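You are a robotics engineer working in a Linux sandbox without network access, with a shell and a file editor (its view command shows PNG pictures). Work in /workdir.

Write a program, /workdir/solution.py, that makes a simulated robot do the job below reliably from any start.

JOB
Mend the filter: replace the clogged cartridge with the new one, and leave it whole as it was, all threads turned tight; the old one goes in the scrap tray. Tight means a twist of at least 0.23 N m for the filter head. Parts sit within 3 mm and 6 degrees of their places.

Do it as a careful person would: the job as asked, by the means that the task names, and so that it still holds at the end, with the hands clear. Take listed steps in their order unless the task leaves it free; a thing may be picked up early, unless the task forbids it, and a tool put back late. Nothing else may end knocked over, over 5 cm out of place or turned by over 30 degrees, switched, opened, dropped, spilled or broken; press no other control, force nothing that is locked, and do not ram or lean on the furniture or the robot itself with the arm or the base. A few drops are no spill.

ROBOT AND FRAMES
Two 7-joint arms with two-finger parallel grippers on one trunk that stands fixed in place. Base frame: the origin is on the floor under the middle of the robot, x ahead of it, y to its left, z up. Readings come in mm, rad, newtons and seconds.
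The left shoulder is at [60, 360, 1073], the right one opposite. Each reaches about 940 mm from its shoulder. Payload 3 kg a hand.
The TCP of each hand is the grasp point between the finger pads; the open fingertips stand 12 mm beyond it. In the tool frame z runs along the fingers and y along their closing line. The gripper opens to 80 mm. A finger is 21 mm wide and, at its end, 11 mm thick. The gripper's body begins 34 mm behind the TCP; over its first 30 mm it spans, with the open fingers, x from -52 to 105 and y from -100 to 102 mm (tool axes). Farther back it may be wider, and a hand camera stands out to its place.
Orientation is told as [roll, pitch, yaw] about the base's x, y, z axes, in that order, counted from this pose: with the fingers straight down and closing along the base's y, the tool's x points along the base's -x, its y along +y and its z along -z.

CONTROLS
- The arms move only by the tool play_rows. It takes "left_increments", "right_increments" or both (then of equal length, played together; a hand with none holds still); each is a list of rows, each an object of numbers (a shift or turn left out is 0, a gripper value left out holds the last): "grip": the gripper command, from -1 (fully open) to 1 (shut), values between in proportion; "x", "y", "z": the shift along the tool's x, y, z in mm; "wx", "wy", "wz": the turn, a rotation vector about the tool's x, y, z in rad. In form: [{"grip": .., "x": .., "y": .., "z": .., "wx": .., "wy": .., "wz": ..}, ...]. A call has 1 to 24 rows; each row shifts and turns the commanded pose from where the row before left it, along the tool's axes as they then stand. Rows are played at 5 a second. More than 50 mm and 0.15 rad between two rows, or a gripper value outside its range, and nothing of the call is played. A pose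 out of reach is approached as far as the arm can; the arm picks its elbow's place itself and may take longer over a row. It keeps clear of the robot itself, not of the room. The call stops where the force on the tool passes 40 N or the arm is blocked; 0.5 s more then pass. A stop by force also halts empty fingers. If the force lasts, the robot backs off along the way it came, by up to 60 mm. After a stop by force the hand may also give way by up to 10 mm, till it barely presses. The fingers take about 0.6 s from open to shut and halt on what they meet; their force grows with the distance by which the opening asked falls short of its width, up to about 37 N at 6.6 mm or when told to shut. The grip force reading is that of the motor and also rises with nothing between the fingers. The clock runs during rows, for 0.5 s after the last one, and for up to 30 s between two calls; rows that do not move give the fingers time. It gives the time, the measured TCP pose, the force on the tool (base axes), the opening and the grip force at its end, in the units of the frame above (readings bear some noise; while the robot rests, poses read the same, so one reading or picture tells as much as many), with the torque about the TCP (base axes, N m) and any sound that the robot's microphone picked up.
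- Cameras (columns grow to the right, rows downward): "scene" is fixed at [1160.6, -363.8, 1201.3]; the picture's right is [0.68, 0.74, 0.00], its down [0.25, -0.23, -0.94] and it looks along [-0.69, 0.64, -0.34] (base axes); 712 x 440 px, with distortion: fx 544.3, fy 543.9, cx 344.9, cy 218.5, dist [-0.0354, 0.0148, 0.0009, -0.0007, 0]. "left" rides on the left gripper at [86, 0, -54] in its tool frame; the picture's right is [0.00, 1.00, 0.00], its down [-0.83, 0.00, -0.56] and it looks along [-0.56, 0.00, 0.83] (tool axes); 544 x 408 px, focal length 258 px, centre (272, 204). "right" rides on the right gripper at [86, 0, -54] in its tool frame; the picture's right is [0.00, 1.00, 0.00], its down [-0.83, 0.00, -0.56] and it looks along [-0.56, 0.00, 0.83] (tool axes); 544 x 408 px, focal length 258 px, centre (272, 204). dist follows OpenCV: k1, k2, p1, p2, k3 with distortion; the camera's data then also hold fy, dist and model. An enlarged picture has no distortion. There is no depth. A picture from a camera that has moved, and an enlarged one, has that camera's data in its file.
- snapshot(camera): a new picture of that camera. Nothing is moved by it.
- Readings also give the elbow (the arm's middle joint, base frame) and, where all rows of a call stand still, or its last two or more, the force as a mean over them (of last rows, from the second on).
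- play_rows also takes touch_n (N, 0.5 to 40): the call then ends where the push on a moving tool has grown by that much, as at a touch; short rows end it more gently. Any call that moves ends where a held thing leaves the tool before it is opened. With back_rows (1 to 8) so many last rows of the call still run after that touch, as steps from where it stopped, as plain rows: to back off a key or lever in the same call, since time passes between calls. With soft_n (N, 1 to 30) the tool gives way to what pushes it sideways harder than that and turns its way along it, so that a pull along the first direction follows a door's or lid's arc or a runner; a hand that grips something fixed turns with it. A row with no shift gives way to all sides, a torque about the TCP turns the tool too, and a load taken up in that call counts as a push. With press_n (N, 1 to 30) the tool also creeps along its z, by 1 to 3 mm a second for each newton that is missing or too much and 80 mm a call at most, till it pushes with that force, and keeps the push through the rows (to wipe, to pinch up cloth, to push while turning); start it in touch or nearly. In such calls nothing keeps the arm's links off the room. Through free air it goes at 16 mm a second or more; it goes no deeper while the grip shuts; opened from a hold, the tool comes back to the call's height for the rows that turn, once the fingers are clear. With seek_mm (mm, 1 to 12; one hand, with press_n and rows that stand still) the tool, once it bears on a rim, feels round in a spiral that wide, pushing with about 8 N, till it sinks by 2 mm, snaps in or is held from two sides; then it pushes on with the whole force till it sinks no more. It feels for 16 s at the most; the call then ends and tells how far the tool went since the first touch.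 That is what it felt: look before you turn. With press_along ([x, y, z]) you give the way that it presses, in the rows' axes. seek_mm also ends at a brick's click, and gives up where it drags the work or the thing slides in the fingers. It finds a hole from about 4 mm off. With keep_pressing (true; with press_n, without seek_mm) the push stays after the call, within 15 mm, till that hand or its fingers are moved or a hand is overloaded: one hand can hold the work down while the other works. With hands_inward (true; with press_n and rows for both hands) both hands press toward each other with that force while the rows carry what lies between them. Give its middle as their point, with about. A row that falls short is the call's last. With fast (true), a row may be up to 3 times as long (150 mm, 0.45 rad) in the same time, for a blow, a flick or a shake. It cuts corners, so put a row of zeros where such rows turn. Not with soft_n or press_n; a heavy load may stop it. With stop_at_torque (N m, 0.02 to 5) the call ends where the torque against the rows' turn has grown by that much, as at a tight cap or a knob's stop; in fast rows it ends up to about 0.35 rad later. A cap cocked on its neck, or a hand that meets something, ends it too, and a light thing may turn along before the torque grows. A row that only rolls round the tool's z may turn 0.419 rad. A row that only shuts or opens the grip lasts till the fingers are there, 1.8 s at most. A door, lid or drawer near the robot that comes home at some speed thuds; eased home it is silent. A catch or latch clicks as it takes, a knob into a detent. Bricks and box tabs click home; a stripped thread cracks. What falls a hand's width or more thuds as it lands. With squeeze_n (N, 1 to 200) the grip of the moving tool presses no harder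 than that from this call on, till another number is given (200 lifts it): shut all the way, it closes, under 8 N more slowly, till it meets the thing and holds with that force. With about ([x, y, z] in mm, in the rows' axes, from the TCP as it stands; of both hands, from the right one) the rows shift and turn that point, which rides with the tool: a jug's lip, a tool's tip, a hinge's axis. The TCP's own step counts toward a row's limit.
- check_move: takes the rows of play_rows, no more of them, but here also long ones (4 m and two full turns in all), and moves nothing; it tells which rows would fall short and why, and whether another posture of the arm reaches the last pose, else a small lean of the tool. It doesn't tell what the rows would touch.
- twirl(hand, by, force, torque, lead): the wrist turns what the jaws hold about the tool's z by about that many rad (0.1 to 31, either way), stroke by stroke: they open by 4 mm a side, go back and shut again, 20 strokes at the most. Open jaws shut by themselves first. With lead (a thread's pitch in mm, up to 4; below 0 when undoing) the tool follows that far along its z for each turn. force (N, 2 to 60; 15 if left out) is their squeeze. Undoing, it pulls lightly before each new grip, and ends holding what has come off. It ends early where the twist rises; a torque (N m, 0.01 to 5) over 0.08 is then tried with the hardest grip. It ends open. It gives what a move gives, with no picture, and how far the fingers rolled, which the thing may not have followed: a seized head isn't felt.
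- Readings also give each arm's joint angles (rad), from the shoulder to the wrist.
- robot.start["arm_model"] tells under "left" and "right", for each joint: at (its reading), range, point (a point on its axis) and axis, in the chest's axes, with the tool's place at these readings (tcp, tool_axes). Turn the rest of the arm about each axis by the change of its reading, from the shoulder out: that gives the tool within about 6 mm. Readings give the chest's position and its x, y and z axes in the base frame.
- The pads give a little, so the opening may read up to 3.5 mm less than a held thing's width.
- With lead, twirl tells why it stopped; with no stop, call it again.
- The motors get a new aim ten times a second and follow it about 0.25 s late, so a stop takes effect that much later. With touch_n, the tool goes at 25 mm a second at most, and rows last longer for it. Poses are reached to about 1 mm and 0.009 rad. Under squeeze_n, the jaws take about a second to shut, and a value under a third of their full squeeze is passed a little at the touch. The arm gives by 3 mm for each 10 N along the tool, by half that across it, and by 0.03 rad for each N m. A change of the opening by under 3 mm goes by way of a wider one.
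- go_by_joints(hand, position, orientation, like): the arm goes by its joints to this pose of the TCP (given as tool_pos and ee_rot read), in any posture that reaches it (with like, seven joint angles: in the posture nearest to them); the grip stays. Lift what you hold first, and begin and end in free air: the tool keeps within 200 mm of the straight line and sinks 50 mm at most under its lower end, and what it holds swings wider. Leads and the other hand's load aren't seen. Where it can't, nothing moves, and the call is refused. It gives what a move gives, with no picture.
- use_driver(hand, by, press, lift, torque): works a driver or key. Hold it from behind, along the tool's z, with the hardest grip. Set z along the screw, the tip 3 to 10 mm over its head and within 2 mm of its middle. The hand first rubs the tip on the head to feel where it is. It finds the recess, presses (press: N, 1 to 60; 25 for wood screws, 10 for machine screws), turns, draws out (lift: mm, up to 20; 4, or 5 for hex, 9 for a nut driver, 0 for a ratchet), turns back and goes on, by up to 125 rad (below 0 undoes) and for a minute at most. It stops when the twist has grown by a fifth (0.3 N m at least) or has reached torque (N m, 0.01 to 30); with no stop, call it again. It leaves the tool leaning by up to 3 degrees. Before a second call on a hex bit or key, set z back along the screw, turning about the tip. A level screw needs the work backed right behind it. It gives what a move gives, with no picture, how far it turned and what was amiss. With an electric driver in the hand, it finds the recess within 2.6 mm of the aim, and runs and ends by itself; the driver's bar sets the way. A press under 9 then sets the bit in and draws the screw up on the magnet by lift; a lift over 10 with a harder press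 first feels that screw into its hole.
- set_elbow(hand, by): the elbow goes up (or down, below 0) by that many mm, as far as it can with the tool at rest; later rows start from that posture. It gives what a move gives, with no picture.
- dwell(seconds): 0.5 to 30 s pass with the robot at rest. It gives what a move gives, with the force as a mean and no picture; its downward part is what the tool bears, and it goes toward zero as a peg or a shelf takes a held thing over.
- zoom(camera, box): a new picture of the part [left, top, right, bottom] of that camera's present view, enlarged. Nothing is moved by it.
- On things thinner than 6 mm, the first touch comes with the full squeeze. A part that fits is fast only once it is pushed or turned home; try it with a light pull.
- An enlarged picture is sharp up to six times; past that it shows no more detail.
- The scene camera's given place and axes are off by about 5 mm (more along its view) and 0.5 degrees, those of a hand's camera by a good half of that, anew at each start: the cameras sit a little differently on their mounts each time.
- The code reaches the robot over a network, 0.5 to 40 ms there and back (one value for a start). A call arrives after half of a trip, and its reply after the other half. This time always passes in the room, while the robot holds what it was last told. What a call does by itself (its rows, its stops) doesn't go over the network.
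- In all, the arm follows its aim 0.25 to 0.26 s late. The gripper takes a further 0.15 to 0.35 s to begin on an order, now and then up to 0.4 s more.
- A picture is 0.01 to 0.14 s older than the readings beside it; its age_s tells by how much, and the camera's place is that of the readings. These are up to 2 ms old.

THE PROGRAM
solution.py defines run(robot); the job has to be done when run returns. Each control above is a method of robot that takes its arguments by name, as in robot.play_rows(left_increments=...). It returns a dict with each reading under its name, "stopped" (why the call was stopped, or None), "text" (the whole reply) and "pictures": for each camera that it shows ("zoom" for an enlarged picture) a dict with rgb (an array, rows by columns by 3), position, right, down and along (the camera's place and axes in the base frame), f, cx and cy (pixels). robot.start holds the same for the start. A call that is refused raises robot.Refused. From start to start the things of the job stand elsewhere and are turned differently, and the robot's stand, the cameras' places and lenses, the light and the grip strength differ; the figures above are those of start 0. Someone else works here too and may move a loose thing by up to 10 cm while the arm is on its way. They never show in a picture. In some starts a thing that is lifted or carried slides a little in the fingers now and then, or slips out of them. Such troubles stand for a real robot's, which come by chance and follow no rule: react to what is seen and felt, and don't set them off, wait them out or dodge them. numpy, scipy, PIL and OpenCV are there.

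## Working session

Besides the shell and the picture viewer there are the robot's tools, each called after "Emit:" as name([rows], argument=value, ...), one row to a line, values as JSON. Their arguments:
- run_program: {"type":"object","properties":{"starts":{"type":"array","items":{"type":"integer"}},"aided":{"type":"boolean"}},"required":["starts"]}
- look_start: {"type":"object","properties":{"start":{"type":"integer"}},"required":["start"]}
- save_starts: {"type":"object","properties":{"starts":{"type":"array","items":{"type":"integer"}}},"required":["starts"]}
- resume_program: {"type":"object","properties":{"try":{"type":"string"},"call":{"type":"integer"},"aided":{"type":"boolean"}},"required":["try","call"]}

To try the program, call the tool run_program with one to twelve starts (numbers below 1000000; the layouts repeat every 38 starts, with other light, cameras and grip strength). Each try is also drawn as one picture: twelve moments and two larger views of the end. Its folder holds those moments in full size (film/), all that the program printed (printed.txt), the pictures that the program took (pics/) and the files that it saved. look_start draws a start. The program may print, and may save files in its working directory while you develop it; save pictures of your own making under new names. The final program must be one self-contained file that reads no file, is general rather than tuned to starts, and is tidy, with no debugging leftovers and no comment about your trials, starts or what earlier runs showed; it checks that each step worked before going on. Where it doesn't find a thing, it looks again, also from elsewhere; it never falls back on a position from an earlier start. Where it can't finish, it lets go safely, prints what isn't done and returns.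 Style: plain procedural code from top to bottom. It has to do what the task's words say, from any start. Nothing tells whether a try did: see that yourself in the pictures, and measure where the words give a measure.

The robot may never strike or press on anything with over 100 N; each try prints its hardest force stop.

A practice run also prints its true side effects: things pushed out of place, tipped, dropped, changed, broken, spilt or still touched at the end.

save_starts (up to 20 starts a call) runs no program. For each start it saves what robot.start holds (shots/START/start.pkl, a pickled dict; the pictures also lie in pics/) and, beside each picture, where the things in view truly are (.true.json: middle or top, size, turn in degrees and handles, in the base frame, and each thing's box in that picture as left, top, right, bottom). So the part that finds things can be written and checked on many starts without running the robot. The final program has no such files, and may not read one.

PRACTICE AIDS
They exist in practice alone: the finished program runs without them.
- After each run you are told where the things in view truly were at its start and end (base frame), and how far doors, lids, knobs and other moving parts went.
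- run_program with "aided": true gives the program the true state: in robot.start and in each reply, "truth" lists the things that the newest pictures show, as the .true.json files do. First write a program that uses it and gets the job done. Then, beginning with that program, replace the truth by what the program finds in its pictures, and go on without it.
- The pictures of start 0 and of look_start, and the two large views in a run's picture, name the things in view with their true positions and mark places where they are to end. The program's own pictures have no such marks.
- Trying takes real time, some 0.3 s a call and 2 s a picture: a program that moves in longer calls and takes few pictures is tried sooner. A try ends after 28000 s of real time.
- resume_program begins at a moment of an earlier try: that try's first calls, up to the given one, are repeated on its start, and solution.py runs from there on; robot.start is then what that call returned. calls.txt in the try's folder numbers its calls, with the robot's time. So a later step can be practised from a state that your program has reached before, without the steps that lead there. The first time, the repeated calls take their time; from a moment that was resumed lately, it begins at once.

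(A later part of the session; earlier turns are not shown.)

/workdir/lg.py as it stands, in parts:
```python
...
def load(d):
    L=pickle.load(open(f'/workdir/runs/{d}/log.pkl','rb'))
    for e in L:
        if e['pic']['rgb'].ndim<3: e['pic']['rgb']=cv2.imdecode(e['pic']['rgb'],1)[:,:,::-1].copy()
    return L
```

```bash
cd /workdir && awk '$1>575 && $1<750' runs/042_start184/verbose.txt | cut -c1-420 | sed 's/right/R/; s/left/L/' | awk '{print}' | grep -v "^$" | sed -n '1,200p' | cut -c1-400 | awk 'NR<4 || NR>38' | head -70
```

```text
575.3 R 3 {'x': -0.67, 'y': 2.35, 'z': -1.3}  | l [630.2, 171.6, 824.3] 0.007 F[-0.3, 0.0, -0.09] M[0.06, 0.01, 0.02] w54.5 e[ 226.  159. 1270.] q7 -2.99 | r [632.0, 171.9, 920.7] 1.501 F[-0.15, 0.32, -0.33] M[-0.03, 0.02, -0.01] w39.7 e[ 305. -173. 1184.] q7 -0.641 
576.4 R 3 {'x': 0.31, 'y': -1.32, 'z': 0.71}  | l [630.2, 171.6, 824.3] 0.007 F[-0.25, -0.32, 0.16] M[0.08, 0.02, 0.0] w54.5 e[ 226.  159. 1270.] q7 -2.99 | r [633.2, 171.1, 919.8] 1.51 F[-0.23, 0.16, -0.06] M[0.01, -0.02, -0.02] w39.7 e[ 305. -171. 1185.] q7 -0.651 
578.5 R 12 {'x': -0.45, 'y': -0.07, 'z': 18.8} {'touch_n': 4} | l [630.2, 171.6, 824.3] 0.011 F[0.3, 0.7, 0.2] M[0.05, 0.01, -0.04] w54.5 e[ 226.  159. 1270.] q7 -2.99 | r [633.3, 171.0, 911.0] 1.508 F[1.0, 0.2, 0.8] M[-0.03, -0.02, -0.01] w39.7 e[ 307. -170. 1178.] q7 -0.649 stopped in row 8 (right hand): the force on the tool changed by as much as was asked; the 
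668.1 R 10 {'wz': -3.14}  | l [631.3, 169.7, 824.5] -0.016 F[-0.13, -0.24, 0.11] M[-0.02, -0.03, -0.01] w54.5 e[ 225.  161. 1270.] q7 -2.995 | r [634.6, 172.2, 935.9] 3.065 F[0.13, 0.27, 0.26] M[0.02, -0.01, -0.05] w39.5 e[ 316. -184. 1177.] q7 -2.147 
669.4 R 4 {'x': -1.22, 'y': 0.77, 'z': 19.2}  | l [631.3, 169.7, 824.5] -0.016 F[-0.17, -0.16, 0.0] M[0.0, -0.03, 0.0] w54.5 e[ 225.  161. 1270.] q7 -2.995 | r [633.5, 170.9, 916.8] 3.065 F[0.0, -0.4, -0.15] M[0.0, 0.0, -0.02] w39.5 e[ 319. -185. 1174.] q7 -2.136 
671.5 R 12 {'x': -0.25, 'y': -0.6, 'z': 19.09} {'touch_n': 4} | l [631.3, 169.8, 824.4] -0.012 F[-0.3, 0.9, -0.1] M[-0.02, -0.04, 0.04] w54.5 e[ 225.  161. 1270.] q7 -2.995 | r [632.9, 172.4, 906.7] 3.065 F[-0.3, 0.9, 0.5] M[0.02, -0.03, 0.0] w39.5 e[ 320. -186. 1166.] q7 -2.135 stopped in row 8 (right hand): the force on the tool changed by as much as was asked; the 
672.6 R 1 {'grip': 1.0}  | l [631.7, 171.1, 824.4] 0.003 F[0.42, 1.67, 0.12] M[-0.19, -0.02, 0.01] w54.5 e[ 225.  161. 1270.] q7 -2.991 | r [633.2, 171.4, 906.6] 3.063 F[-0.23, -1.65, 0.35] M[-0.01, 0.0, 0.02] w23.9 e[ 320. -183. 1170.] q7 -2.135 
678.0 R 24 {'wz': 1.6} {'press_n': 4, 'stop_at_torque': 0.17} | l [630.6, 170.0, 824.7] -0.005 F[-2.29, 1.43, 0.1] M[-0.14, 0.08, -0.05] w54.5 e[ 223.  158. 1271.] q7 -2.993 | r [633.3, 171.5, 906.1] 1.463 F[2.65, -1.55, 3.96] M[-0.1, -0.01, 0.05] w23.9 e[ 303. -171. 1180.] q7 -0.606 
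682.8 R 23 {'wz': 1.54} {'press_n': 4, 'stop_at_torque': 0.17} | l [630.2, 170.2, 824.7] 0.014 F[0.3, 1.2, 0.9] M[-0.07, -0.24, 0.01] w54.7 e[ 223.  157. 1270.] q7 -2.991 | r [634.4, 170.2, 905.5] -0.021 F[1.0, -0.7, 1.9] M[0.0, 0.24, -0.01] w23.9 e[ 290. -159. 1184.] q7 0.81 stopped in row 22 (L hand): the arm was blocked (arm near the other arm); the commanded
684.1 R 4 {'wz': 0.03}  | l [630.6, 170.5, 824.7] 0.016 F[0.74, 0.89, 0.33] M[0.01, 0.08, 0.06] w54.7 e[ 223.  157. 1270.] q7 -2.99 | r [635.0, 170.4, 905.5] -0.044 F[-0.57, -0.86, 0.85] M[-0.03, 0.0, 0.0] w23.9 e[ 294. -159. 1183.] q7 0.829 
685.4 R 4 {'wz': 0.03}  | l [630.1, 170.6, 824.8] 0.026 F[0.54, 1.47, 0.62] M[-0.09, -0.02, -0.01] w54.7 e[ 223.  157. 1270.] q7 -2.988 | r [634.8, 170.8, 905.5] -0.066 F[-0.44, -1.74, 0.28] M[-0.03, 0.16, 0.04] w23.9 e[ 292. -158. 1179.] q7 0.852 
686.7 R 4 {'wz': 0.03}  | l [629.9, 170.3, 824.8] 0.021 F[-0.6, 0.68, 0.52] M[-0.04, 0.34, -0.05] w54.7 e[ 223.  157. 1270.] q7 -2.99 | r [634.5, 170.3, 905.5] -0.1 F[0.14, -1.22, 0.37] M[-0.05, -0.19, 0.06] w23.9 e[ 291. -156. 1182.] q7 0.883 
688.1 R 4 {'wz': 0.03}  | l [630.0, 170.2, 824.8] 0.021 F[-0.7, 0.71, 0.8] M[-0.08, -0.1, 0.0] w54.7 e[ 225.  160. 1272.] q7 -2.99 | r [634.5, 170.2, 905.5] -0.12 F[0.4, -1.02, 0.64] M[0.05, -0.03, -0.04] w23.9 e[ 296. -162. 1184.] q7 0.922 
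689.2 R 1 {}  | l [630.1, 170.2, 824.8] 0.009 F[-0.17, 0.56, 0.14] M[0.03, 0.07, -0.02] w54.7 e[ 226.  157. 1268.] q7 -2.991 | r [634.4, 170.3, 905.1] -0.12 F[-0.03, -0.28, 0.28] M[0.03, 0.02, -0.03] w39.7 e[ 296. -162. 1184.] q7 0.922 
690.7 R 5 {'x': -0.08, 'y': -0.03, 'z': -32.0}  | l [630.1, 170.2, 824.8] 0.009 F[0.01, -0.2, 0.31] M[0.02, 0.09, -0.01] w54.7 e[ 226.  157. 1268.] q7 -2.991 | r [633.6, 168.9, 938.9] -0.12 F[0.09, -0.09, 0.36] M[0.01, 0.01, -0.04] w39.7 e[ 289. -163. 1195.] q7 0.918 
693.2 R 10 {'wz': -3.14}  | l [630.1, 170.2, 824.8] 0.009 F[0.26, 0.02, -0.13] M[0.01, 0.09, 0.02] w54.7 e[ 226.  157. 1268.] q7 -2.991 | r [634.1, 170.5, 936.6] 3.023 F[-0.05, 0.1, 0.14] M[-0.04, 0.01, -0.02] w39.7 e[ 314. -190. 1181.] q7 -2.091 
694.5 R 4 {'x': -1.03, 'y': -0.9, 'z': 21.1}  | l [630.1, 170.2, 824.8] 0.009 F[0.21, -0.13, 0.4] M[0.03, 0.11, 0.02] w54.7 e[ 226.  157. 1268.] q7 -2.991 | r [633.6, 171.6, 915.5] 3.021 F[-0.02, 0.45, 0.2] M[0.03, 0.02, 0.0] w39.7 e[ 317. -185. 1172.] q7 -2.089 
696.8 R 12 {'x': -0.29, 'y': 0.08, 'z': 19.0} {'touch_n': 4} | l [630.1, 170.2, 824.8] 0.003 F[0.0, -0.3, 0.6] M[0.05, 0.1, 0.02] w54.7 e[ 226.  157. 1268.] q7 -2.991 | r [634.7, 171.7, 905.6] 3.023 F[0.1, 0.0, 0.6] M[-0.01, 0.0, 0.02] w39.7 e[ 320. -184. 1168.] q7 -2.091 stopped in row 9 (right hand): the force on the tool changed by as much as was asked; the 
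697.9 R 1 {'grip': 1.0}  | l [630.3, 171.0, 824.8] 0.024 F[0.15, 1.55, 0.11] M[-0.05, 0.01, -0.06] w54.7 e[ 224.  160. 1271.] q7 -2.988 | r [634.8, 171.3, 905.7] 3.023 F[0.14, -1.39, 0.27] M[-0.08, 0.01, 0.0] w23.9 e[ 319. -185. 1169.] q7 -2.091 
703.2 R 24 {'wz': 1.6} {'press_n': 4, 'stop_at_torque': 0.17} | l [630.9, 171.4, 824.6] 0.036 F[1.4, 3.29, 0.16] M[-0.15, 0.23, 0.04] w54.7 e[ 226.  161. 1271.] q7 -2.986 | r [633.9, 170.7, 904.8] 1.421 F[-1.64, -4.24, 3.56] M[-0.05, -0.05, 0.0] w23.9 e[ 305. -174. 1180.] q7 -0.56 
708.1 R 22 {'wz': 1.49} {'press_n': 4, 'stop_at_torque': 0.17} | l [631.1, 171.2, 824.5] -0.011 F[2.26, 2.93, 0.04] M[0.14, 0.15, 0.0] w54.7 e[ 227.  158. 1271.] q7 -2.993 | r [632.9, 171.3, 904.0] -0.077 F[-1.72, -2.2, 3.83] M[-0.23, -0.19, 0.02] w23.9 e[ 291. -156. 1182.] q7 0.859 
709.9 R 1 {}  | l [630.3, 170.1, 824.4] 0.0 F[1.1, 0.35, 0.05] M[0.06, 0.01, 0.0] w54.7 e[ 223.  159. 1268.] q7 -2.991 | r [632.4, 170.9, 904.0] -0.077 F[-0.91, 0.21, 0.26] M[0.0, 0.01, 0.01] w39.8 e[ 292. -157. 1185.] q7 0.859 
711.4 R 5 {'x': -0.05, 'y': -0.03, 'z': -32.0}  | l [630.1, 170.3, 824.4] 0.004 F[-0.26, -0.05, -0.25] M[0.07, 0.0, -0.04] w54.7 e[ 223.  159. 1268.] q7 -2.991 | r [633.4, 171.1, 935.6] -0.077 F[-0.02, 0.03, 0.06] M[0.03, 0.0, -0.02] w39.8 e[ 288. -164. 1193.] q7 0.853 
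713.9 R 10 {'wz': -3.14}  | l [630.0, 170.4, 824.4] 0.001 F[-0.37, 0.01, -0.32] M[0.08, 0.0, 0.01] w54.7 e[ 223.  159. 1268.] q7 -2.991 | r [634.6, 171.5, 934.2] 3.068 F[0.03, 0.15, -0.4] M[-0.01, -0.01, 0.03] w39.8 e[ 314. -184. 1181.] q7 -2.154 
715.2 R 4 {'x': -1.27, 'y': 0.13, 'z': 20.2}  | l [630.0, 170.4, 824.4] 0.001 F[-0.67, 0.37, 0.04] M[0.11, 0.03, 0.01] w54.7 e[ 223.  159. 1268.] q7 -2.991 | r [632.4, 170.0, 914.7] 3.067 F[0.37, 0.18, -0.18] M[0.01, 0.01, 0.01] w39.8 e[ 318. -185. 1180.] q7 -2.143 
716.3 R 3 {'x': 0.78, 'y': -1.56, 'z': 0.7}  | l [630.1, 170.4, 824.4] 0.0 F[-0.26, -0.03, -0.13] M[0.07, 0.02, -0.01] w54.7 e[ 223.  159. 1268.] q7 -2.991 | r [633.6, 171.0, 913.5] 3.058 F[0.6, -0.31, 0.1] M[0.04, -0.02, 0.01] w39.8 e[ 315. -183. 1174.] q7 -2.138 
717.5 R 3 {'x': -0.35, 'y': -0.47, 'z': -0.5, 'wz': -0.01}  | l [630.1, 170.4, 824.4] 0.001 F[-0.02, -0.39, -0.06] M[0.05, 0.02, 0.02] w54.7 e[ 223.  159. 1268.] q7 -2.991 | r [633.3, 172.3, 913.9] 3.067 F[0.09, 0.02, 0.16] M[0.03, 0.02, -0.05] w39.8 e[ 316. -184. 1174.] q7 -2.145 
718.6 R 3 {'x': 0.05, 'y': 0.8, 'z': -0.1}  | l [630.1, 170.4, 824.4] -0.002 F[-0.29, 0.37, 0.3] M[0.07, 0.02, 0.01] w54.7 e[ 223.  159. 1268.] q7 -2.991 | r [632.7, 171.8, 913.7] 3.067 F[0.28, 0.17, -0.16] M[0.0, -0.01, -0.03] w39.8 e[ 315. -186. 1179.] q7 -2.14 
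720.5 R 12 {'x': 0.54, 'y': 0.33, 'z': 18.7} {'touch_n': 4} | l [630.2, 170.4, 824.4] 0.001 F[-1.6, 0.9, 0.0] M[0.03, 0.02, 0.03] w54.7 e[ 223.  159. 1268.] q7 -2.991 | r [633.1, 172.4, 904.1] 3.067 F[-0.3, -0.4, 0.4] M[-0.02, -0.02, -0.01] w40.0 e[ 318. -183. 1174.] q7 -2.145 stopped in row 7 (right hand): the force on the tool changed by as much as was asked; the 
721.7 R 1 {'grip': 1.0}  | l [630.6, 171.0, 824.6] 0.014 F[0.35, 1.74, 0.1] M[0.03, 0.03, 0.03] w54.7 e[ 223.  159. 1268.] q7 -2.99 | r [633.5, 171.5, 904.0] 3.067 F[-0.48, -1.0, 0.48] M[-0.07, 0.0, 0.0] w23.9 e[ 318. -183. 1170.] q7 -2.145 
725.8 R 24 {'wz': 1.6} {'press_n': 4, 'stop_at_torque': 0.17} | l [630.6, 170.7, 824.5] 0.012 F[-0.2, 0.8, 0.2] M[0.05, 0.07, 0.19] w54.7 e[ 223.  159. 1268.] q7 -2.995 | r [633.8, 171.4, 903.5] 1.841 F[-0.2, 0.2, 0.9] M[-0.03, -0.06, -0.18] w23.9 e[ 307. -174. 1179.] q7 -0.974 stopped in row 18 (right hand): the torque grew by the amount asked; the commanded pose is
727.1 R 4 {'wz': 0.03}  | l [630.4, 170.7, 824.5] 0.0 F[-0.01, 0.51, 0.11] M[-0.01, 0.01, -0.16] w54.7 e[ 226.  158. 1271.] q7 -2.986 | r [633.5, 171.4, 903.5] 1.828 F[-0.53, -0.26, 0.09] M[0.04, -0.02, 0.18] w23.9 e[ 305. -175. 1179.] q7 -0.962 
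728.4 R 4 {'wz': 0.03}  | l [630.5, 170.5, 824.5] -0.012 F[0.04, -0.13, -0.1] M[0.09, 0.0, -0.24] w54.7 e[ 224.  160. 1271.] q7 -2.988 | r [633.6, 171.0, 903.5] 1.806 F[-0.52, 0.4, -0.2] M[-0.05, 0.03, 0.17] w23.9 e[ 304. -173. 1178.] q7 -0.941 
729.7 R 4 {'wz': 0.03}  | l [630.8, 170.7, 824.5] -0.007 F[1.07, -0.29, 0.29] M[0.07, 0.0, -0.26] w54.7 e[ 226.  159. 1270.] q7 -2.986 | r [633.9, 171.3, 903.5] 1.78 F[-1.01, -0.22, 0.24] M[-0.05, 0.0, 0.27] w23.9 e[ 305. -174. 1179.] q7 -0.916 
731.1 R 4 {'wz': 0.03}  | l [630.8, 170.8, 824.5] -0.002 F[1.19, 0.78, 0.33] M[0.04, 0.03, -0.3] w54.7 e[ 226.  159. 1270.] q7 -2.985 | r [634.0, 171.5, 903.5] 1.756 F[-1.3, -0.83, 2.18] M[0.0, 0.01, 0.29] w23.9 e[ 305. -172. 1177.] q7 -0.894 
732.4 R 4 {'wz': 0.03}  | l [630.7, 170.9, 824.6] 0.012 F[0.78, 1.4, 0.56] M[-0.03, -0.02, -0.34] w54.7 e[ 226.  159. 1270.] q7 -2.981 | r [633.7, 171.8, 903.5] 1.728 F[0.52, -2.4, 0.67] M[-0.11, -0.04, 0.31] w23.9 e[ 308. -169. 1178.] q7 -0.866 
733.7 R 4 {'wz': 0.03}  | l [630.8, 171.0, 824.6] 0.019 F[1.11, 2.18, 0.7] M[-0.11, 0.06, -0.3] w54.7 e[ 226.  160. 1272.] q7 -2.981 | r [634.0, 172.0, 903.6] 1.71 F[-1.21, -2.3, 0.81] M[-0.01, 0.04, 0.32] w23.9 e[ 304. -169. 1177.] q7 -0.85 
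735.0 R 4 {'wz': 0.03}  | l [630.8, 171.0, 824.6] 0.019 F[1.56, 2.43, 0.58] M[-0.08, 0.09, -0.34] w54.7 e[ 226.  160. 1272.] q7 -2.979 | r [634.0, 171.7, 903.5] 1.684 F[-2.03, -2.33, 0.89] M[0.02, 0.06, 0.33] w23.9 e[ 304. -170. 1176.] q7 -0.826 
736.3 R 4 {'wz': 0.03}  | l [630.7, 170.9, 824.6] 0.007 F[1.04, 1.85, 0.52] M[0.03, 0.02, -0.38] w54.7 e[ 226.  160. 1272.] q7 -2.981 | r [633.8, 171.4, 903.4] 1.66 F[-0.87, -1.63, 0.39] M[-0.01, 0.01, 0.35] w23.9 e[ 305. -169. 1179.] q7 -0.803 
737.6 R 4 {'wz': 0.03}  | l [631.0, 170.5, 824.6] -0.003 F[1.52, 0.47, 0.49] M[0.0, 0.2, -0.4] w54.7 e[ 226.  160. 1272.] q7 -2.983 | r [634.5, 171.1, 903.7] 1.63 F[-2.69, -0.56, 0.31] M[0.02, 0.04, 0.43] w23.9 e[ 306. -169. 1177.] q7 -0.777 
738.9 R 4 {'wz': 0.03}  | l [630.9, 170.6, 824.6] -0.005 F[1.14, -0.07, 0.5] M[0.03, 0.13, -0.29] w54.7 e[ 226.  160. 1272.] q7 -2.983 | r [634.3, 171.1, 903.7] 1.611 F[-1.13, 0.2, 0.01] M[-0.06, -0.01, 0.34] w23.9 e[ 302. -171. 1177.] q7 -0.757 
740.2 R 4 {'wz': 0.03}  | l [630.8, 170.6, 824.5] -0.009 F[0.93, -0.11, 0.54] M[0.03, -0.03, -0.45] w54.7 e[ 225.  161. 1271.] q7 -2.981 | r [634.1, 171.1, 903.6] 1.583 F[-1.01, -0.05, -0.16] M[0.02, 0.0, 0.43] w23.9 e[ 305. -168. 1178.] q7 -0.73 
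741.6 R 4 {'wz': 0.03}  | l [630.8, 170.6, 824.5] -0.009 F[1.31, 0.2, 0.19] M[0.03, 0.04, -0.37] w54.7 e[ 225.  161. 1271.] q7 -2.981 | r [634.2, 171.1, 903.6] 1.557 F[-1.22, -0.58, 1.7] M[0.0, -0.03, 0.38] w23.9 e[ 304. -169. 1179.] q7 -0.705 
742.9 R 4 {'wz': 0.03}  | l [630.7, 170.6, 824.5] -0.012 F[0.9, 0.35, 0.45] M[0.04, 0.05, -0.46] w54.7 e[ 225.  161. 1271.] q7 -2.983 | r [634.0, 171.0, 903.6] 1.53 F[-0.33, 0.01, 0.24] M[-0.03, 0.01, 0.45] w23.9 e[ 304. -169. 1179.] q7 -0.679 
744.2 R 4 {'wz': 0.03}  | l [630.9, 170.7, 824.6] 0.004 F[1.16, 0.2, 0.13] M[0.04, 0.02, -0.37] w54.7 e[ 227.  162. 1273.] q7 -2.981 | r [634.5, 171.3, 903.7] 1.508 F[-1.79, -0.95, 0.94] M[-0.02, 0.07, 0.39] w23.9 e[ 302. -171. 1180.] q7 -0.66 
745.5 R 4 {'wz': 0.03}  | l [630.8, 170.7, 824.6] -0.01 F[0.9, 1.2, 0.76] M[0.07, 0.01, -0.61] w54.7 e[ 227.  162. 1273.] q7 -2.978 | r [634.2, 171.3, 903.6] 1.49 F[-1.25, -0.89, -0.21] M[0.04, -0.01, 0.59] w24.0 e[ 304. -168. 1179.] q7 -0.642 
746.6 R 1 {}  | l [630.6, 171.0, 824.5] -0.009 F[0.67, 0.89, 0.24] M[0.1, -0.02, 0.01] w54.7 e[ 226.  160. 1269.] q7 -2.991 | r [634.2, 171.3, 903.6] 1.473 F[-0.27, -0.38, 0.18] M[-0.01, -0.02, 0.04] w39.9 e[ 304. -168. 1179.] q7 -0.625 
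748.5 R 7 {'x': 0.07, 'y': -0.13, 'z': -65.0}  | l [630.5, 170.7, 824.5] -0.002 F[-0.08, 0.38, -0.34] M[0.07, -0.02, 0.01] w54.7 e[ 226.  160. 1269.] q7 -2.991 | r [634.3, 171.4, 969.4] 1.473 F[-0.13, -0.07, 0.04] M[0.02, 0.0, 0.0] w39.9 e[ 295. -173. 1195.] q7 -0.637 
749.7 R 1 {'grip': -1.0}  | l [630.5, 170.7, 824.5] -0.002 F[-0.1, 0.27, -0.11] M[0.05, 0.03, -0.02] w54.7 e[ 226.  160. 1269.] q7 -2.991 | r [634.3, 171.4, 969.4] 1.473 F[0.08, 0.02, 0.05] M[0.0, 0.0, -0.01] w80.1 e[ 295. -173. 1195.] q7 -0.637 
```

```bash
cd /workdir && grep -l "arm near the other arm" runs/0[34]*/out.txt; grep -h "tighten_thread [TF]" runs/0[34][0-9]*/out.txt | awk '{print $5, $7, $11}' | sort -n | awk '{printf "%s/%s/%s  ", $1,$2,$3} END {print ""}' | fold -w 200 | head -30; grep -i "force\|stop" runs/042_start184/calls.txt | head
```

```text
runs/032_start70/out.txt
runs/036_start146/out.txt
runs/040_start164/out.txt
runs/042_start184/out.txt
334/0.39/-3.1  336/0.43/-0.2  339/0.40/-0.9  349/0.37/-0.2  351/0.36/-2.6  351/0.40/-0.3  352/0.42/-0.4  352/0.60/0.2  353/0.38/-0.1  353/0.43/-0.5  354/0.40/-1.5  357/0.45/-0.2  358/0.42/-1.3  358/0.
80/-5.9  359/0.40/-1.2  360/0.39/-0.5  360/0.40/-0.1  361/0.39/-0.8  361/0.39/-1.6  361/0.41/-0.3  361/0.44/-1.3  361/0.66/-4.3  362/0.36/-1.2  362/0.42/-1.5  363/0.34/-0.3  363/0.36/-0.9  363/0.39/-1
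.7  363/0.42/-1.4  364/0.37/-1.6  364/0.38/-0.1  365/0.42/-0.8  366/0.43/-0.9  367/0.32/-2.3  367/0.41/0.2  368/0.46/-0.1  369/0.41/-2.5  370/0.41/3.4  378/0.39/-3.4  379/0.35/-1.0  385/0.38/-0.6  387
/0.38/-1.0  387/0.41/-0.3  387/0.41/-3.7  389/0.35/-0.2  392/0.38/-0.9  392/0.42/-1.3  393/0.41/1.6  393/0.54/-5.5  394/0.33/-0.3  394/0.37/-0.7  394/0.38/-1.5  394/0.40/-1.3  397/0.41/-2.1  399/0.42/
-0.8  401/0.36/-0.1  402/0.37/-1.4  402/0.41/2.1  402/0.42/-4.4  403/0.38/-0.9  406/0.41/-3.3  406/0.43/-0.4  414/0.29/-1.4  414/0.39/-0.6  415/0.40/-0.2  418/0.42/-1.4  419/0.43/-1.5  420/0.35/-1.1  
420/0.36/-0.8  420/0.42/-0.9  421/0.38/-1.1  421/0.43/-1.8  422/0.39/-0.7  422/0.39/-1.2  424/0.36/-0.7  424/0.41/-0.0  425/0.39/-1.5  426/0.41/-0.2  428/0.40/-0.6  430/0.44/-0.5  434/0.39/-0.3  434/0
.40/-0.8  435/0.39/-2.0  435/0.42/4.9  436/0.38/-0.2  436/0.42/-0.2  437/0.36/-1.0  437/0.38/-0.9  438/0.38/-3.7  438/0.42/-0.6  438/0.45/-2.7  439/0.39/-0.6  439/0.41/-0.3  441/0.38/-1.0  441/0.40/-0
.9  441/0.42/-1.1  441/0.45/3.0  442/0.42/3.9  443/0.39/-0.9  443/0.40/-1.1  443/0.41/-2.5  444/0.38/-1.2  444/0.40/-0.5  444/0.41/-1.5  445/0.40/-1.0  446/0.41/0.8  447/0.40/-0.5  447/0.41/-1.1  449/
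0.41/3.0  450/0.39/-0.9  451/0.41/-0.1  452/0.40/-0.5  453/0.41/-0.4  453/0.41/-0.8  454/0.42/-0.1  455/0.38/-0.7  455/0.43/-1.5  456/0.39/-0.9  456/0.41/-1.0  457/0.42/5.6  458/0.40/-0.9  458/0.42/-0
.4  459/0.35/-1.2  461/0.36/-1.5  464/0.39/-0.2  466/0.40/-1.3  467/0.40/-0.8  472/0.40/-0.2  477/0.43/-1.3  479/0.41/-0.1  
```

```bash
cd /workdir && for r in 032_start70 036_start146 040_start164 042_start184; do echo == $r; grep -B1 -A1 "arm near the other" runs/$r/verbose.txt | cut -c1-400; done; grep -h "blocked" runs/0[34]*/verbose.txt | sed 's/.*stopped in/stopped in/' | sed 's/row [0-9]*//' | sort | uniq -c
```

```text
== 032_start70
564.4 right 24 {'wz': 1.6} {'press_n': 4, 'stop_at_torque': 0.17} | l [630.7, 167.1, 824.5] 0.002 F[-0.01, -1.03, 0.03] M[0.01, -0.11, 0.01] w54.4 e[ 226.  156. 1272.] q7 -2.988 | r [632.8, 167.9, 907.1] 1.454 F[-0.2, 1.22, 3.95] M[-0.09, 0.09, -0.03] w24.1 e[ 304. -172. 1185.] q7 -0.607 
568.8 right 23 {'wz': 1.53} {'press_n': 4, 'stop_at_torque': 0.17} | l [630.5, 167.0, 824.6] 0.007 F[-0.2, -1.5, 0.5] M[0.04, 0.09, 0.03] w54.4 e[ 222.  156. 1268.] q7 -2.988 | r [633.3, 167.4, 906.7] 0.138 F[0.9, 0.7, 0.0] M[0.03, -0.19, -0.03] w24.1 e[ 291. -159. 1191.] q7 0.635 stopped in row 20 (left hand): the arm was blocked (arm near the other arm); the commanded
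570.1 right 4 {'wz': 0.03}  | l [630.5, 167.0, 824.5] 0.007 F[-0.37, -0.81, 0.54] M[0.02, 0.2, -0.06] w54.4 e[ 224.  156. 1272.] q7 -2.986 | r [633.3, 167.3, 906.7] 0.116 F[0.26, 0.27, 0.52] M[0.09, -0.17, 0.05] w24.1 e[ 291. -159. 1191.] q7 0.656 
== 036_start146
568.9 right 24 {'wz': 1.6} {'press_n': 4, 'stop_at_torque': 0.17} | l [626.3, 171.9, 823.5] -0.014 F[-0.99, -2.4, 1.19] M[0.25, -0.2, -0.08] w54.8 e[ 222.  157. 1270.] q7 -2.976 | r [628.3, 172.1, 906.2] 1.464 F[1.88, 2.63, 3.96] M[-0.05, 0.13, 0.04] w23.8 e[ 302. -172. 1184.] q7 -0.602 
573.1 right 23 {'wz': 1.53} {'press_n': 4, 'stop_at_torque': 0.17} | l [626.3, 171.9, 823.4] -0.007 F[1.3, -0.4, 0.7] M[-0.15, 0.35, 0.01] w54.8 e[ 222.  157. 1270.] q7 -2.976 | r [628.8, 172.0, 905.7] 0.202 F[-2.1, -0.8, 2.0] M[-0.08, -0.09, 0.01] w23.8 e[ 290. -158. 1186.] q7 0.588 stopped in row 19 (left hand): the arm was blocked (arm near the other arm); the commanded
574.4 right 4 {'wz': 0.03}  | l [626.3, 171.8, 823.4] -0.006 F[-0.02, -0.92, 0.6] M[-0.21, 0.3, -0.04] w54.8 e[ 222.  157. 1270.] q7 -2.976 | r [628.8, 172.0, 905.7] 0.18 F[0.43, 0.96, 0.8] M[-0.02, -0.21, 0.09] w23.8 e[ 290. -158. 1186.] q7 0.609 
== 040_start164
492.6 right 24 {'wz': 1.6} {'press_n': 4, 'stop_at_torque': 0.17} | l [579.2, 181.6, 823.8] 0.035 F[0.85, 3.19, 0.71] M[-0.09, 0.14, -0.05] w54.5 e[ 202.  161. 1286.] q7 -2.964 | r [582.1, 181.2, 909.8] 1.525 F[-1.64, -3.41, 3.96] M[-0.09, -0.01, 0.02] w24.2 e[ 276. -168. 1228.] q7 -0.642 
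496.2 right 23 {'wz': 1.54} {'press_n': 4, 'stop_at_torque': 0.17} | l [579.1, 181.3, 823.8] 0.035 F[0.5, 0.9, 2.1] M[-0.12, 0.13, -0.04] w54.5 e[ 202.  161. 1286.] q7 -2.964 | r [581.7, 181.1, 909.4] 0.502 F[-1.7, -3.4, 2.4] M[-0.06, -0.04, 0.01] w24.2 e[ 276. -168. 1228.] q7 0.382 stopped in row 16 (left hand): the arm was blocked (arm near the other arm); the commanded
497.5 right 4 {'wz': 0.03}  | l [579.3, 181.3, 823.8] 0.026 F[0.34, -0.14, 0.29] M[0.0, 0.09, -0.04] w54.5 e[ 202.  161. 1286.] q7 -2.965 | r [581.9, 181.1, 909.4] 0.482 F[-0.75, -0.37, 0.16] M[0.02, -0.04, 0.01] w24.2 e[ 276. -168. 1228.] q7 0.401 
== 042_start184
678.0 right 24 {'wz': 1.6} {'press_n': 4, 'stop_at_torque': 0.17} | l [630.6, 170.0, 824.7] -0.005 F[-2.29, 1.43, 0.1] M[-0.14, 0.08, -0.05] w54.5 e[ 223.  158. 1271.] q7 -2.993 | r [633.3, 171.5, 906.1] 1.463 F[2.65, -1.55, 3.96] M[-0.1, -0.01, 0.05] w23.9 e[ 303. -171. 1180.] q7 -0.606 
682.8 right 23 {'wz': 1.54} {'press_n': 4, 'stop_at_torque': 0.17} | l [630.2, 170.2, 824.7] 0.014 F[0.3, 1.2, 0.9] M[-0.07, -0.24, 0.01] w54.7 e[ 223.  157. 1270.] q7 -2.991 | r [634.4, 170.2, 905.5] -0.021 F[1.0, -0.7, 1.9] M[0.0, 0.24, -0.01] w23.9 e[ 290. -159. 1184.] q7 0.81 stopped in row 22 (left hand): the arm was blocked (arm near the other arm); the commanded
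684.1 right 4 {'wz': 0.03}  | l [630.6, 170.5, 824.7] 0.016 F[0.74, 0.89, 0.33] M[0.01, 0.08, 0.06] w54.7 e[ 223.  157. 1270.] q7 -2.99 | r [635.0, 170.4, 905.5] -0.044 F[-0.57, -0.86, 0.85] M[-0.03, 0.0, 0.0] w23.9 e[ 294. -159. 1183.] q7 0.829 
      4 stopped in  (left hand): the arm was blocked (arm near the other arm); the commanded
```

```bash
cd /workdir && cat > t_ring.py <<'E'
import re,glob,sys,numpy as np
rows=[]
for f in sorted(glob.glob('runs/0[34]*/verbose.txt')):
    if int(f[5:8])<33: continue
    for l in open(f):
        if l.count('| ')<2 or "'wz'" not in l: continue
        m=re.findall(r'\| ([lr]) \[([^\]]*)\] (\S+) F\[([^\]]*)\] M\[([^\]]*)\] w(\S+) e\[([^\]]*)\]',l)
        if len(m)<2: continue
        hand=l.split()[1][0]
        t=[x for x in m if x[0]==hand][0]; h=[x for x in m if x[0]!=hand][0]
        if float(t[5])>30 or not 50<float(h[5])<58: continue
        p=np.array(eval(t[1])); M=np.array(eval(h[4])); s=1 if hand=='l' else -1
        rows.append((s,p[0],p[1]*s,float(t[2])*s,np.hypot(*M[:2]),f[5:-12]))
import collections
b=collections.defaultdict(list)
for s,x,y,yaw,M,f in rows:
    b[(int(np.floor(y/50))*50, round(yaw*2)/2)].append(M)
ys=sorted({k[0] for k in b}); ws=sorted({k[1] for k in b})
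print('     ',ws)
for y in ys: print(y,[ (f"{len(b[y,w])}:{np.percentile(b[y,w],90):.2f}" if b[y,w] else '-') for w in ws])
E
python3 t_ring.py
```

```text
      [-3.0, -2.5, -2.0, -1.5, -1.0, -0.5, 0.0, 0.5, 3.0]
-200 ['66:0.16', '18:0.28', '17:0.19', '174:0.32', '39:0.24', '11:0.09', '110:0.35', '-', '75:0.30']
-150 ['138:0.24', '42:0.19', '61:0.27', '189:0.22', '42:0.22', '12:0.16', '130:0.24', '-', '-']
0 ['170:0.28', '71:0.25', '94:0.20', '122:0.32', '77:0.24', '24:0.27', '73:0.33', '112:0.21', '-']
50 ['151:0.27', '47:0.15', '97:0.17', '165:0.24', '116:0.25', '18:0.47', '6:0.11', '184:0.29', '-']
100 ['48:0.30', '63:0.16', '11:0.21', '67:0.37', '80:0.24', '8:0.20', '3:0.32', '47:0.28', '-']
```

Emit:
run_program(starts=[187,188,189,190,191,192,193,194,195,196,197,198], aided=true)

```text
start 187: the program ran to its end; ended at 702 s after 386 calls; force stops 0; side effects: none; picture: runs/043_start187/film.png
truly, at the start (base frame, mm): filter bowl middle [782.0, -37.0, 819.0], turned -40.0 degrees; new cartridge middle [845.0, 145.0, 830.0], turned 92.0 degrees; filter head middle [782.0, -37.0, 879.0], turned -40.0 degrees; tray top [710.0, -165.0, 784.0], turned 0.0 degrees; scrap tray middle [710.0, -165.0, 792.0], turned 0.0 degrees
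truly, at the end (base frame, mm): filter bowl middle [781.0, -36.0, 819.0], turned -42.0 degrees; filter head middle [781.0, -36.0, 879.0], turned -41.0 degrees; clogged cartridge middle [709.0, -165.0, 834.0], turned -1.0 degrees; tray top [710.0, -165.0, 784.0], turned 0.0 degrees
truly, parts that move: counter cupboard door turns from 0 (shut) to 105 (open) degrees: 0 at the start, 0 to 0 on the way, 0 at the end; right upper drawer slides from 0 (shut) to 410 (open) mm: 0 at the start, 0 to 0 on the way, 0 at the end

start 188: the program ran to its end; ended at 661 s after 341 calls; force stops 0; side effects: none; picture: runs/043_start188/film.png
truly, at the start (base frame, mm): filter bowl middle [751.0, 68.0, 819.0], turned -30.0 degrees; new cartridge middle [655.0, 223.0, 830.0], turned -78.0 degrees; filter head middle [751.0, 68.0, 879.0], turned -30.0 degrees; tray top [632.0, 36.0, 784.0], turned -90.0 degrees; lid middle [880.0, 350.0, 828.0], turned -90.0 degrees; scrap tray middle [632.0, 36.0, 792.0], turned -90.0 degrees; body butter jar middle [880.0, 350.0, 805.0], turned -90.0 degrees
truly, at the end (base frame, mm): filter bowl middle [750.0, 68.0, 819.0], turned -31.0 degrees; filter head middle [750.0, 68.0, 879.0], turned -30.0 degrees; clogged cartridge middle [631.0, 36.0, 834.0], turned -24.0 degrees; tray top [632.0, 36.0, 784.0], turned -90.0 degrees
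truly, parts that move: right upper drawer slides from 0 (shut) to 410 (open) mm: 0 at the start, 0 to 0 on the way, 0 at the end; counter cupboard door turns from 0 (shut) to 105 (open) degrees: 0 at the start, 0 to 0 on the way, 0 at the end

start 189: the program ran to its end; ended at 679 s after 359 calls; force stops 0; side effects: none; picture: runs/043_start189/film.png
truly, at the start (base frame, mm): filter bowl middle [808.0, 77.0, 819.0], turned -22.0 degrees; new cartridge middle [844.0, 177.0, 830.0], turned -123.0 degrees; filter head middle [808.0, 77.0, 879.0], turned -22.0 degrees; tray top [710.0, -65.0, 784.0], turned 0.0 degrees; scrap tray middle [710.0, -65.0, 792.0], turned 0.0 degrees
truly, at the end (base frame, mm): filter bowl middle [808.0, 78.0, 819.0], turned -22.0 degrees; filter head middle [808.0, 78.0, 879.0], turned -22.0 degrees; clogged cartridge middle [708.0, -66.0, 834.0], turned -22.0 degrees; tray top [710.0, -65.0, 784.0], turned 0.0 degrees
truly, parts that move: right upper drawer slides from 0 (shut) to 410 (open) mm: 0 at the start, 0 to 0 on the way, 0 at the end; counter cupboard door turns from 0 (shut) to 105 (open) degrees: 0 at the start, 0 to 0 on the way, 0 at the end

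start 190: the program ran to its end; ended at 738 s after 390 calls; force stops 0; side effects: none; picture: runs/043_start190/film.png
truly, at the start (base frame, mm): filter bowl middle [656.0, 282.0, 819.0], turned -55.0 degrees; new cartridge middle [811.0, 323.0, 830.0], turned -14.0 degrees; filter head middle [656.0, 282.0, 879.0], turned -55.0 degrees; tray top [710.0, -15.0, 784.0], turned 0.0 degrees; scrap tray middle [710.0, -15.0, 792.0], turned 0.0 degrees
truly, at the end (base frame, mm): filter bowl middle [656.0, 283.0, 819.0], turned -51.0 degrees; filter head middle [656.0, 283.0, 879.0], turned -55.0 degrees; clogged cartridge middle [707.0, -16.0, 834.0], turned -70.0 degrees; tray top [710.0, -15.0, 784.0], turned 0.0 degrees
truly, parts that move: right upper drawer slides from 0 (shut) to 410 (open) mm: 0 at the start, 0 to 0 on the way, 0 at the end; counter cupboard door turns from 0 (shut) to 105 (open) degrees: 0 at the start, 0 to 0 on the way, 0 at the end
Trouble: a part slipped out of the fingers

start 191: the program ran to its end; ended at 844 s after 441 calls; force stops 0; side effects: none; picture: runs/043_start191/film.png
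truly, at the start (base frame, mm): filter bowl middle [769.0, 91.0, 819.0], turned -71.0 degrees; new cartridge middle [858.0, 28.0, 830.0], turned -85.0 degrees; filter head middle [769.0, 91.0, 879.0], turned -71.0 degrees; tray top [782.0, -110.0, 784.0], turned 111.0 degrees; scrap tray middle [782.0, -110.0, 792.0], turned 111.0 degrees
truly, at the end (base frame, mm): filter bowl middle [768.0, 91.0, 819.0], turned -70.0 degrees; filter head middle [768.0, 91.0, 879.0], turned -71.0 degrees; clogged cartridge middle [784.0, -110.0, 834.0], turned -64.0 degrees; tray top [782.0, -110.0, 784.0], turned 111.0 degrees
truly, parts that move: right upper drawer slides from 0 (shut) to 410 (open) mm: 0 at the start, 0 to 0 on the way, 0 at the end; counter cupboard door turns from 0 (shut) to 105 (open) degrees: 0 at the start, 0 to 0 on the way, 0 at the end
Trouble: a part slipped out of the fingers

start 192: the program ran to its end; ended at 708 s after 379 calls; force stops 0; side effects: none; picture: runs/043_start192/film.png
truly, at the start (base frame, mm): filter bowl middle [600.0, -10.0, 819.0], turned -34.0 degrees; new cartridge middle [725.0, -96.0, 830.0], turned -124.0 degrees; filter head middle [600.0, -10.0, 879.0], turned -34.0 degrees; tray top [610.0, -215.0, 784.0], turned 0.0 degrees; scrap tray middle [610.0, -215.0, 792.0], turned 0.0 degrees; lid middle [830.0, 250.0, 828.0], turned -90.0 degrees; body butter jar middle [830.0, 250.0, 805.0], turned -90.0 degrees
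truly, at the end (base frame, mm): filter bowl middle [600.0, -11.0, 819.0], turned -33.0 degrees; new cartridge middle [600.0, -11.0, 835.0], turned -123.0 degrees; filter head middle [600.0, -11.0, 879.0], turned -34.0 degrees; clogged cartridge middle [609.0, -214.0, 834.0], turned -43.0 degrees; tray top [610.0, -215.0, 784.0], turned 0.0 degrees; scrap tray middle [610.0, -215.0, 792.0], turned 0.0 degrees
truly, parts that move: counter cupboard door turns from 0 (shut) to 105 (open) degrees: 0 at the start, 0 to 0 on the way, 0 at the end; right upper drawer slides from 0 (shut) to 410 (open) mm: 0 at the start, 0 to 0 on the way, 0 at the end
Trouble: a part slipped out of the fingers

start 193: the program ran to its end; ended at 678 s after 362 calls; force stops 0; side effects: none; picture: runs/043_start193/film.png
truly, at the start (base frame, mm): filter bowl middle [686.0, 142.0, 819.0], turned -95.0 degrees; new cartridge middle [692.0, 42.0, 830.0], turned -28.0 degrees; filter head middle [686.0, 142.0, 879.0], turned -95.0 degrees; tray top [685.0, -90.0, 784.0], turned -2.0 degrees; scrap tray middle [685.0, -90.0, 792.0], turned -2.0 degrees; lid middle [880.0, 300.0, 828.0], turned -90.0 degrees; body butter jar middle [880.0, 300.0, 805.0], turned -90.0 degrees
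truly, at the end (base frame, mm): filter bowl middle [686.0, 142.0, 819.0], turned -94.0 degrees; filter head middle [686.0, 142.0, 879.0], turned -95.0 degrees; clogged cartridge middle [684.0, -89.0, 834.0], turned -111.0 degrees; tray top [685.0, -90.0, 784.0], turned -3.0 degrees
truly, parts that move: right upper drawer slides from 0 (shut) to 410 (open) mm: 0 at the start, 0 to 0 on the way, 0 at the end; counter cupboard door turns from 0 (shut) to 105 (open) degrees: 0 at the start, 0 to 0 on the way, 0 at the end

start 194: the program ran to its end; ended at 719 s after 376 calls; force stops 0; side effects: none; picture: runs/043_start194/film.png
truly, at the start (base frame, mm): filter bowl middle [726.0, 118.0, 819.0], turned -128.0 degrees; new cartridge middle [577.0, 282.0, 830.0], turned -142.0 degrees; filter head middle [726.0, 118.0, 879.0], turned -128.0 degrees; tray top [554.0, 86.0, 784.0], turned 108.0 degrees; scrap tray middle [554.0, 86.0, 792.0], turned 108.0 degrees; face cloth middle [951.0, -19.0, 783.0]
truly, at the end (base frame, mm): filter bowl middle [726.0, 119.0, 819.0], turned -131.0 degrees; filter head middle [726.0, 119.0, 879.0], turned -128.0 degrees; clogged cartridge middle [553.0, 85.0, 834.0], turned -130.0 degrees; tray top [554.0, 86.0, 784.0], turned 108.0 degrees
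truly, parts that move: right upper drawer slides from 0 (shut) to 410 (open) mm: 0 at the start, 0 to 0 on the way, 0 at the end; counter cupboard door turns from 0 (shut) to 105 (open) degrees: 0 at the start, 0 to 0 on the way, 0 at the end
Trouble: a part slipped out of the fingers

start 195: the program ran to its end; ended at 678 s after 355 calls; force stops 0; side effects: none; picture: runs/043_start195/film.png
truly, at the start (base frame, mm): filter bowl middle [729.0, 134.0, 819.0], turned -74.0 degrees; new cartridge middle [851.0, 203.0, 830.0], turned -51.0 degrees; filter head middle [729.0, 134.0, 879.0], turned -74.0 degrees; tray top [760.0, -65.0, 784.0], turned 0.0 degrees; scrap tray middle [760.0, -65.0, 792.0], turned 0.0 degrees
truly, at the end (base frame, mm): filter bowl middle [729.0, 133.0, 819.0], turned -72.0 degrees; filter head middle [729.0, 133.0, 879.0], turned -74.0 degrees; clogged cartridge middle [758.0, -66.0, 834.0], turned -67.0 degrees; tray top [760.0, -65.0, 784.0], turned 0.0 degrees
truly, parts that move: counter cupboard door turns from 0 (shut) to 105 (open) degrees: 0 at the start, 0 to 0 on the way, 0 at the end; right upper drawer slides from 0 (shut) to 410 (open) mm: 0 at the start, 0 to 0 on the way, 0 at the end

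start 196: the program ran to its end; ended at 695 s after 369 calls; force stops 0; side effects: none; picture: runs/043_start196/film.png
truly, at the start (base frame, mm): filter bowl middle [598.0, 243.0, 819.0], turned -131.0 degrees; new cartridge middle [686.0, 254.0, 830.0], turned 106.0 degrees; filter head middle [598.0, 243.0, 879.0], turned -131.0 degrees; tray top [643.0, 61.0, 784.0], turned 106.0 degrees; scrap tray middle [643.0, 61.0, 792.0], turned 106.0 degrees
truly, at the end (base frame, mm): filter bowl middle [597.0, 240.0, 819.0], turned -131.0 degrees; filter head middle [597.0, 240.0, 879.0], turned -131.0 degrees; clogged cartridge middle [642.0, 58.0, 834.0], turned -135.0 degrees; tray top [643.0, 61.0, 784.0], turned 106.0 degrees
truly, parts that move: right upper drawer slides from 0 (shut) to 410 (open) mm: 0 at the start, 0 to 0 on the way, 0 at the end; counter cupboard door turns from 0 (shut) to 105 (open) degrees: 0 at the start, 0 to 0 on the way, 0 at the end

start 197: the program ran to its end; ended at 677 s after 342 calls; force stops 0; side effects: none; picture: runs/043_start197/film.png
truly, at the start (base frame, mm): filter bowl middle [749.0, 219.0, 819.0], turned -117.0 degrees; new cartridge middle [704.0, 111.0, 830.0], turned -28.0 degrees; filter head middle [749.0, 219.0, 879.0], turned -117.0 degrees; tray top [760.0, -65.0, 784.0], turned 0.0 degrees; scrap tray middle [760.0, -65.0, 792.0], turned 0.0 degrees
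truly, at the end (base frame, mm): filter bowl middle [750.0, 218.0, 819.0], turned -114.0 degrees; filter head middle [750.0, 218.0, 879.0], turned -116.0 degrees; clogged cartridge middle [760.0, -66.0, 834.0], turned -112.0 degrees; tray top [760.0, -65.0, 784.0], turned 0.0 degrees
truly, parts that move: right upper drawer slides from 0 (shut) to 410 (open) mm: 0 at the start, 0 to 0 on the way, 0 at the end; counter cupboard door turns from 0 (shut) to 105 (open) degrees: 0 at the start, 0 to 0 on the way, 0 at the end

start 198: the program ran to its end; ended at 735 s after 381 calls; force stops 0; side effects: none; picture: runs/043_start198/film.png
truly, at the start (base frame, mm): filter bowl middle [608.0, 208.0, 819.0], turned -125.0 degrees; new cartridge middle [609.0, 49.0, 830.0], turned 85.0 degrees; filter head middle [608.0, 208.0, 879.0], turned -125.0 degrees; tray top [660.0, -65.0, 784.0], turned 0.0 degrees; scrap tray middle [660.0, -65.0, 792.0], turned 0.0 degrees
truly, at the end (base frame, mm): filter bowl middle [609.0, 207.0, 819.0], turned -126.0 degrees; new cartridge middle [608.0, 208.0, 835.0], turned 126.0 degrees; filter head middle [609.0, 207.0, 879.0], turned -125.0 degrees; clogged cartridge middle [659.0, -64.0, 834.0], turned -180.0 degrees; tray top [660.0, -65.0, 784.0], turned 0.0 degrees
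truly, parts that move: right upper drawer slides from 0 (shut) to 410 (open) mm: 0 at the start, 0 to 0 on the way, 0 at the end; counter cupboard door turns from 0 (shut) to 105 (open) degrees: 0 at the start, 0 to 0 on the way, 0 at the end
Trouble: a part slipped out of the fingers
```

```bash
cd /workdir && tail -22 runs/043_start196/out.txt | cut -c1-200; cat lg.py; cat > t_home.py <<'E'
import glob,pickle,numpy as np,re
out=[]
for d in sorted(glob.glob('runs/0[34]*_start*')):
    if int(d[5:8])<36: continue
    try: log=pickle.load(open(d+'/log.pkl','rb'))
    except Exception: continue
    hs=[[t for t in e['truth'] or [] if t['name']=='filter head'] for e in log]
    first=next((i for i,e in enumerate(log) if e['held']),None)
    if first is None or not any(hs): continue
    a=[h[0] for h in hs[:first] if h][-1]; b=[h[0] for h in hs if h][-1]
    n=open(d+'/out.txt').read().count('filter back_home')
    out.append((np.hypot(*(np.subtract(a['centre'],b['centre'])[:2])), b['yaw']-a['yaw'], n, d))
out.sort()
print(len(out)); print([ (round(o[0],1),o[1],o[2],o[3][5:]) for o in out[-22:]])
print(np.percentile([o[0] for o in out],[50,75,90,95])); print(np.bincount([o[2] for o in out]))
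E
python3 t_home.py
```

```text
 610.7   nip_up True T 0.42 turned -1.3 
 610.7  tighten_thread True elbows 347 torque 0.42 z 901.5 turned -1.3 
 610.7  release r [581.5 191.4 903.8] yaw 0.84 lean 0.00 w 23.9 ['head [581.4 191.3 901.5]']
 620.9  shift filter back_home
 635.2   locate #[40] filter [581.7 192.2 900.7] err [-0.3  0.1 -0.3] dyaw -0.1 tilt 0/0 [0.81] 
 646.4   seize filter r [581.8 192.1 905.8] yaw 0.85 lean 0.25 w 23.7 dz 2.8 
 646.4   route to [598.3 242.  903. ] n 5 z [17, 17] 
 649.2   slide #43 filter [599.2 241.8 916. ] err [-0.6 -0.9  1.1] dyaw -0.5 tilt 3/0 True True [-0.1 -0.1  1.3] [0.2 2.4 0.4] SLID
 652.4   release r [597.9 242.3 906.9] yaw 0.88 lean 0.30 w 23.7 ['filter [598.4 242.7 903.4]']
 656.8   locate #[44] filter [601.2 247.1 900.7] err [ 0.2  0.1 -0.3] dyaw 0.6 tilt 0/0 [0.79] 
 656.8  shift filter back_home
 664.9   locate #[45] filter [602.  246.8 900.7] err [ 1.  -0.2 -0.3] dyaw 0.7 tilt 0/0 [0.76] 
 675.9   seize filter l [602.5 247.  903.9] yaw 0.89 lean 0.00 w 23.8 dz 0.9 
 675.9   route to [598.6 242.4 903. ] n 2 z [17] 
 678.0   slide #48 filter [598.2 241.9 916.5] err [0.3 0.8 0.5] dyaw 0.2 tilt 0/0 True True [-0.1  0.4  0. ] [-0.1 -0.  -0. ] 
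 681.3   release l [598.3 241.8 904. ] yaw 0.87 lean 0.01 w 23.8 ['filter [598.  241.5 901.7]']
 685.4   locate #[49] filter [598.4 240.5 900.7] err [ 1.4  0.5 -0.3] dyaw 0.7 tilt 0/0 [0.78] 
 685.4  look_over 
 688.6   locate #[50] tray [641.4  60.3 792.2] err [-1.6 -0.7  0.2] dyaw -0.2 tilt 0/0 [0.91] 
 689.9   locate #[51] old [642.3  57.3 833.7] err [ 0.3 -0.7 -0.3] tilt 0/0 [1.0] 
 692.0   locate #[52] filter [597.5 240.2 900.7] err [ 0.5  0.2 -0.3] dyaw -2.4 tilt 0/0 [0.63] 
 694.6  END cpu 43 pics 53 bowl [597.0, 240.0, 819.0] y-131.0 t0 | new [580.0, 191.0, 835.0] y106.0 t0 | head [597.0, 240.0, 879.0] y-131.0 t0 | tray [643.0, 61.0, 792.0] y106.0 t0 | old [642.0, 58.0,
import pickle,cv2,numpy as np
def load(d):
    L=pickle.load(open(f'/workdir/runs/{d}/log.pkl','rb'))
    for e in L:
        if e['pic']['rgb'].ndim<3: e['pic']['rgb']=cv2.imdecode(e['pic']['rgb'],1)[:,:,::-1].copy()
    return L
86
[(np.float64(1.4), 0.0, 2, '040_start164'), (np.float64(1.4), 1.0, 1, '043_start197'), (np.float64(1.4), 1.0, 2, '042_start184'), (np.float64(2.0), -1.0, 1, '041_start173'), (np.float64(2.0), 0.0, 1, '039_start131'), (np.float64(2.0), 0.0, 1, '042_start176'), (np.float64(2.2), 0.0, 1, '036_start1005'), (np.float64(2.2), 0.0, 1, '036_start144'), (np.float64(2.2), 0.0, 1, '041_start170'), (np.float64(2.2), 0.0, 1, '041_start87'), (np.float64(2.2), 0.0, 1, '042_start177'), (np.float64(2.2), 0.0, 1, '042_start181'), (np.float64(2.2), 0.0, 2, '036_start142'), (np.float64(2.2), 1.0, 1, '037_start143'), (np.float64(3.2), 0.0, 1, '039_start186'), (np.float64(3.2), 0.0, 2, '043_start196'), (np.float64(9.1), 45.0, 0, '036_start143'), (np.float64(64.4), -1.0, 0, '037_start148'), (np.float64(155.6), 0.0, 0, '041_start168'), (np.float64(373.8), 1.0, 0, '040_start137'), (np.float64(417.5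), 0.0, 0, '038_start152'), (np.float64(1235.8), 122.0, 0, '037_start147')]
[ 1.          1.41421356  2.23606798 50.56757285]
[ 6 68  9  2  1]
```

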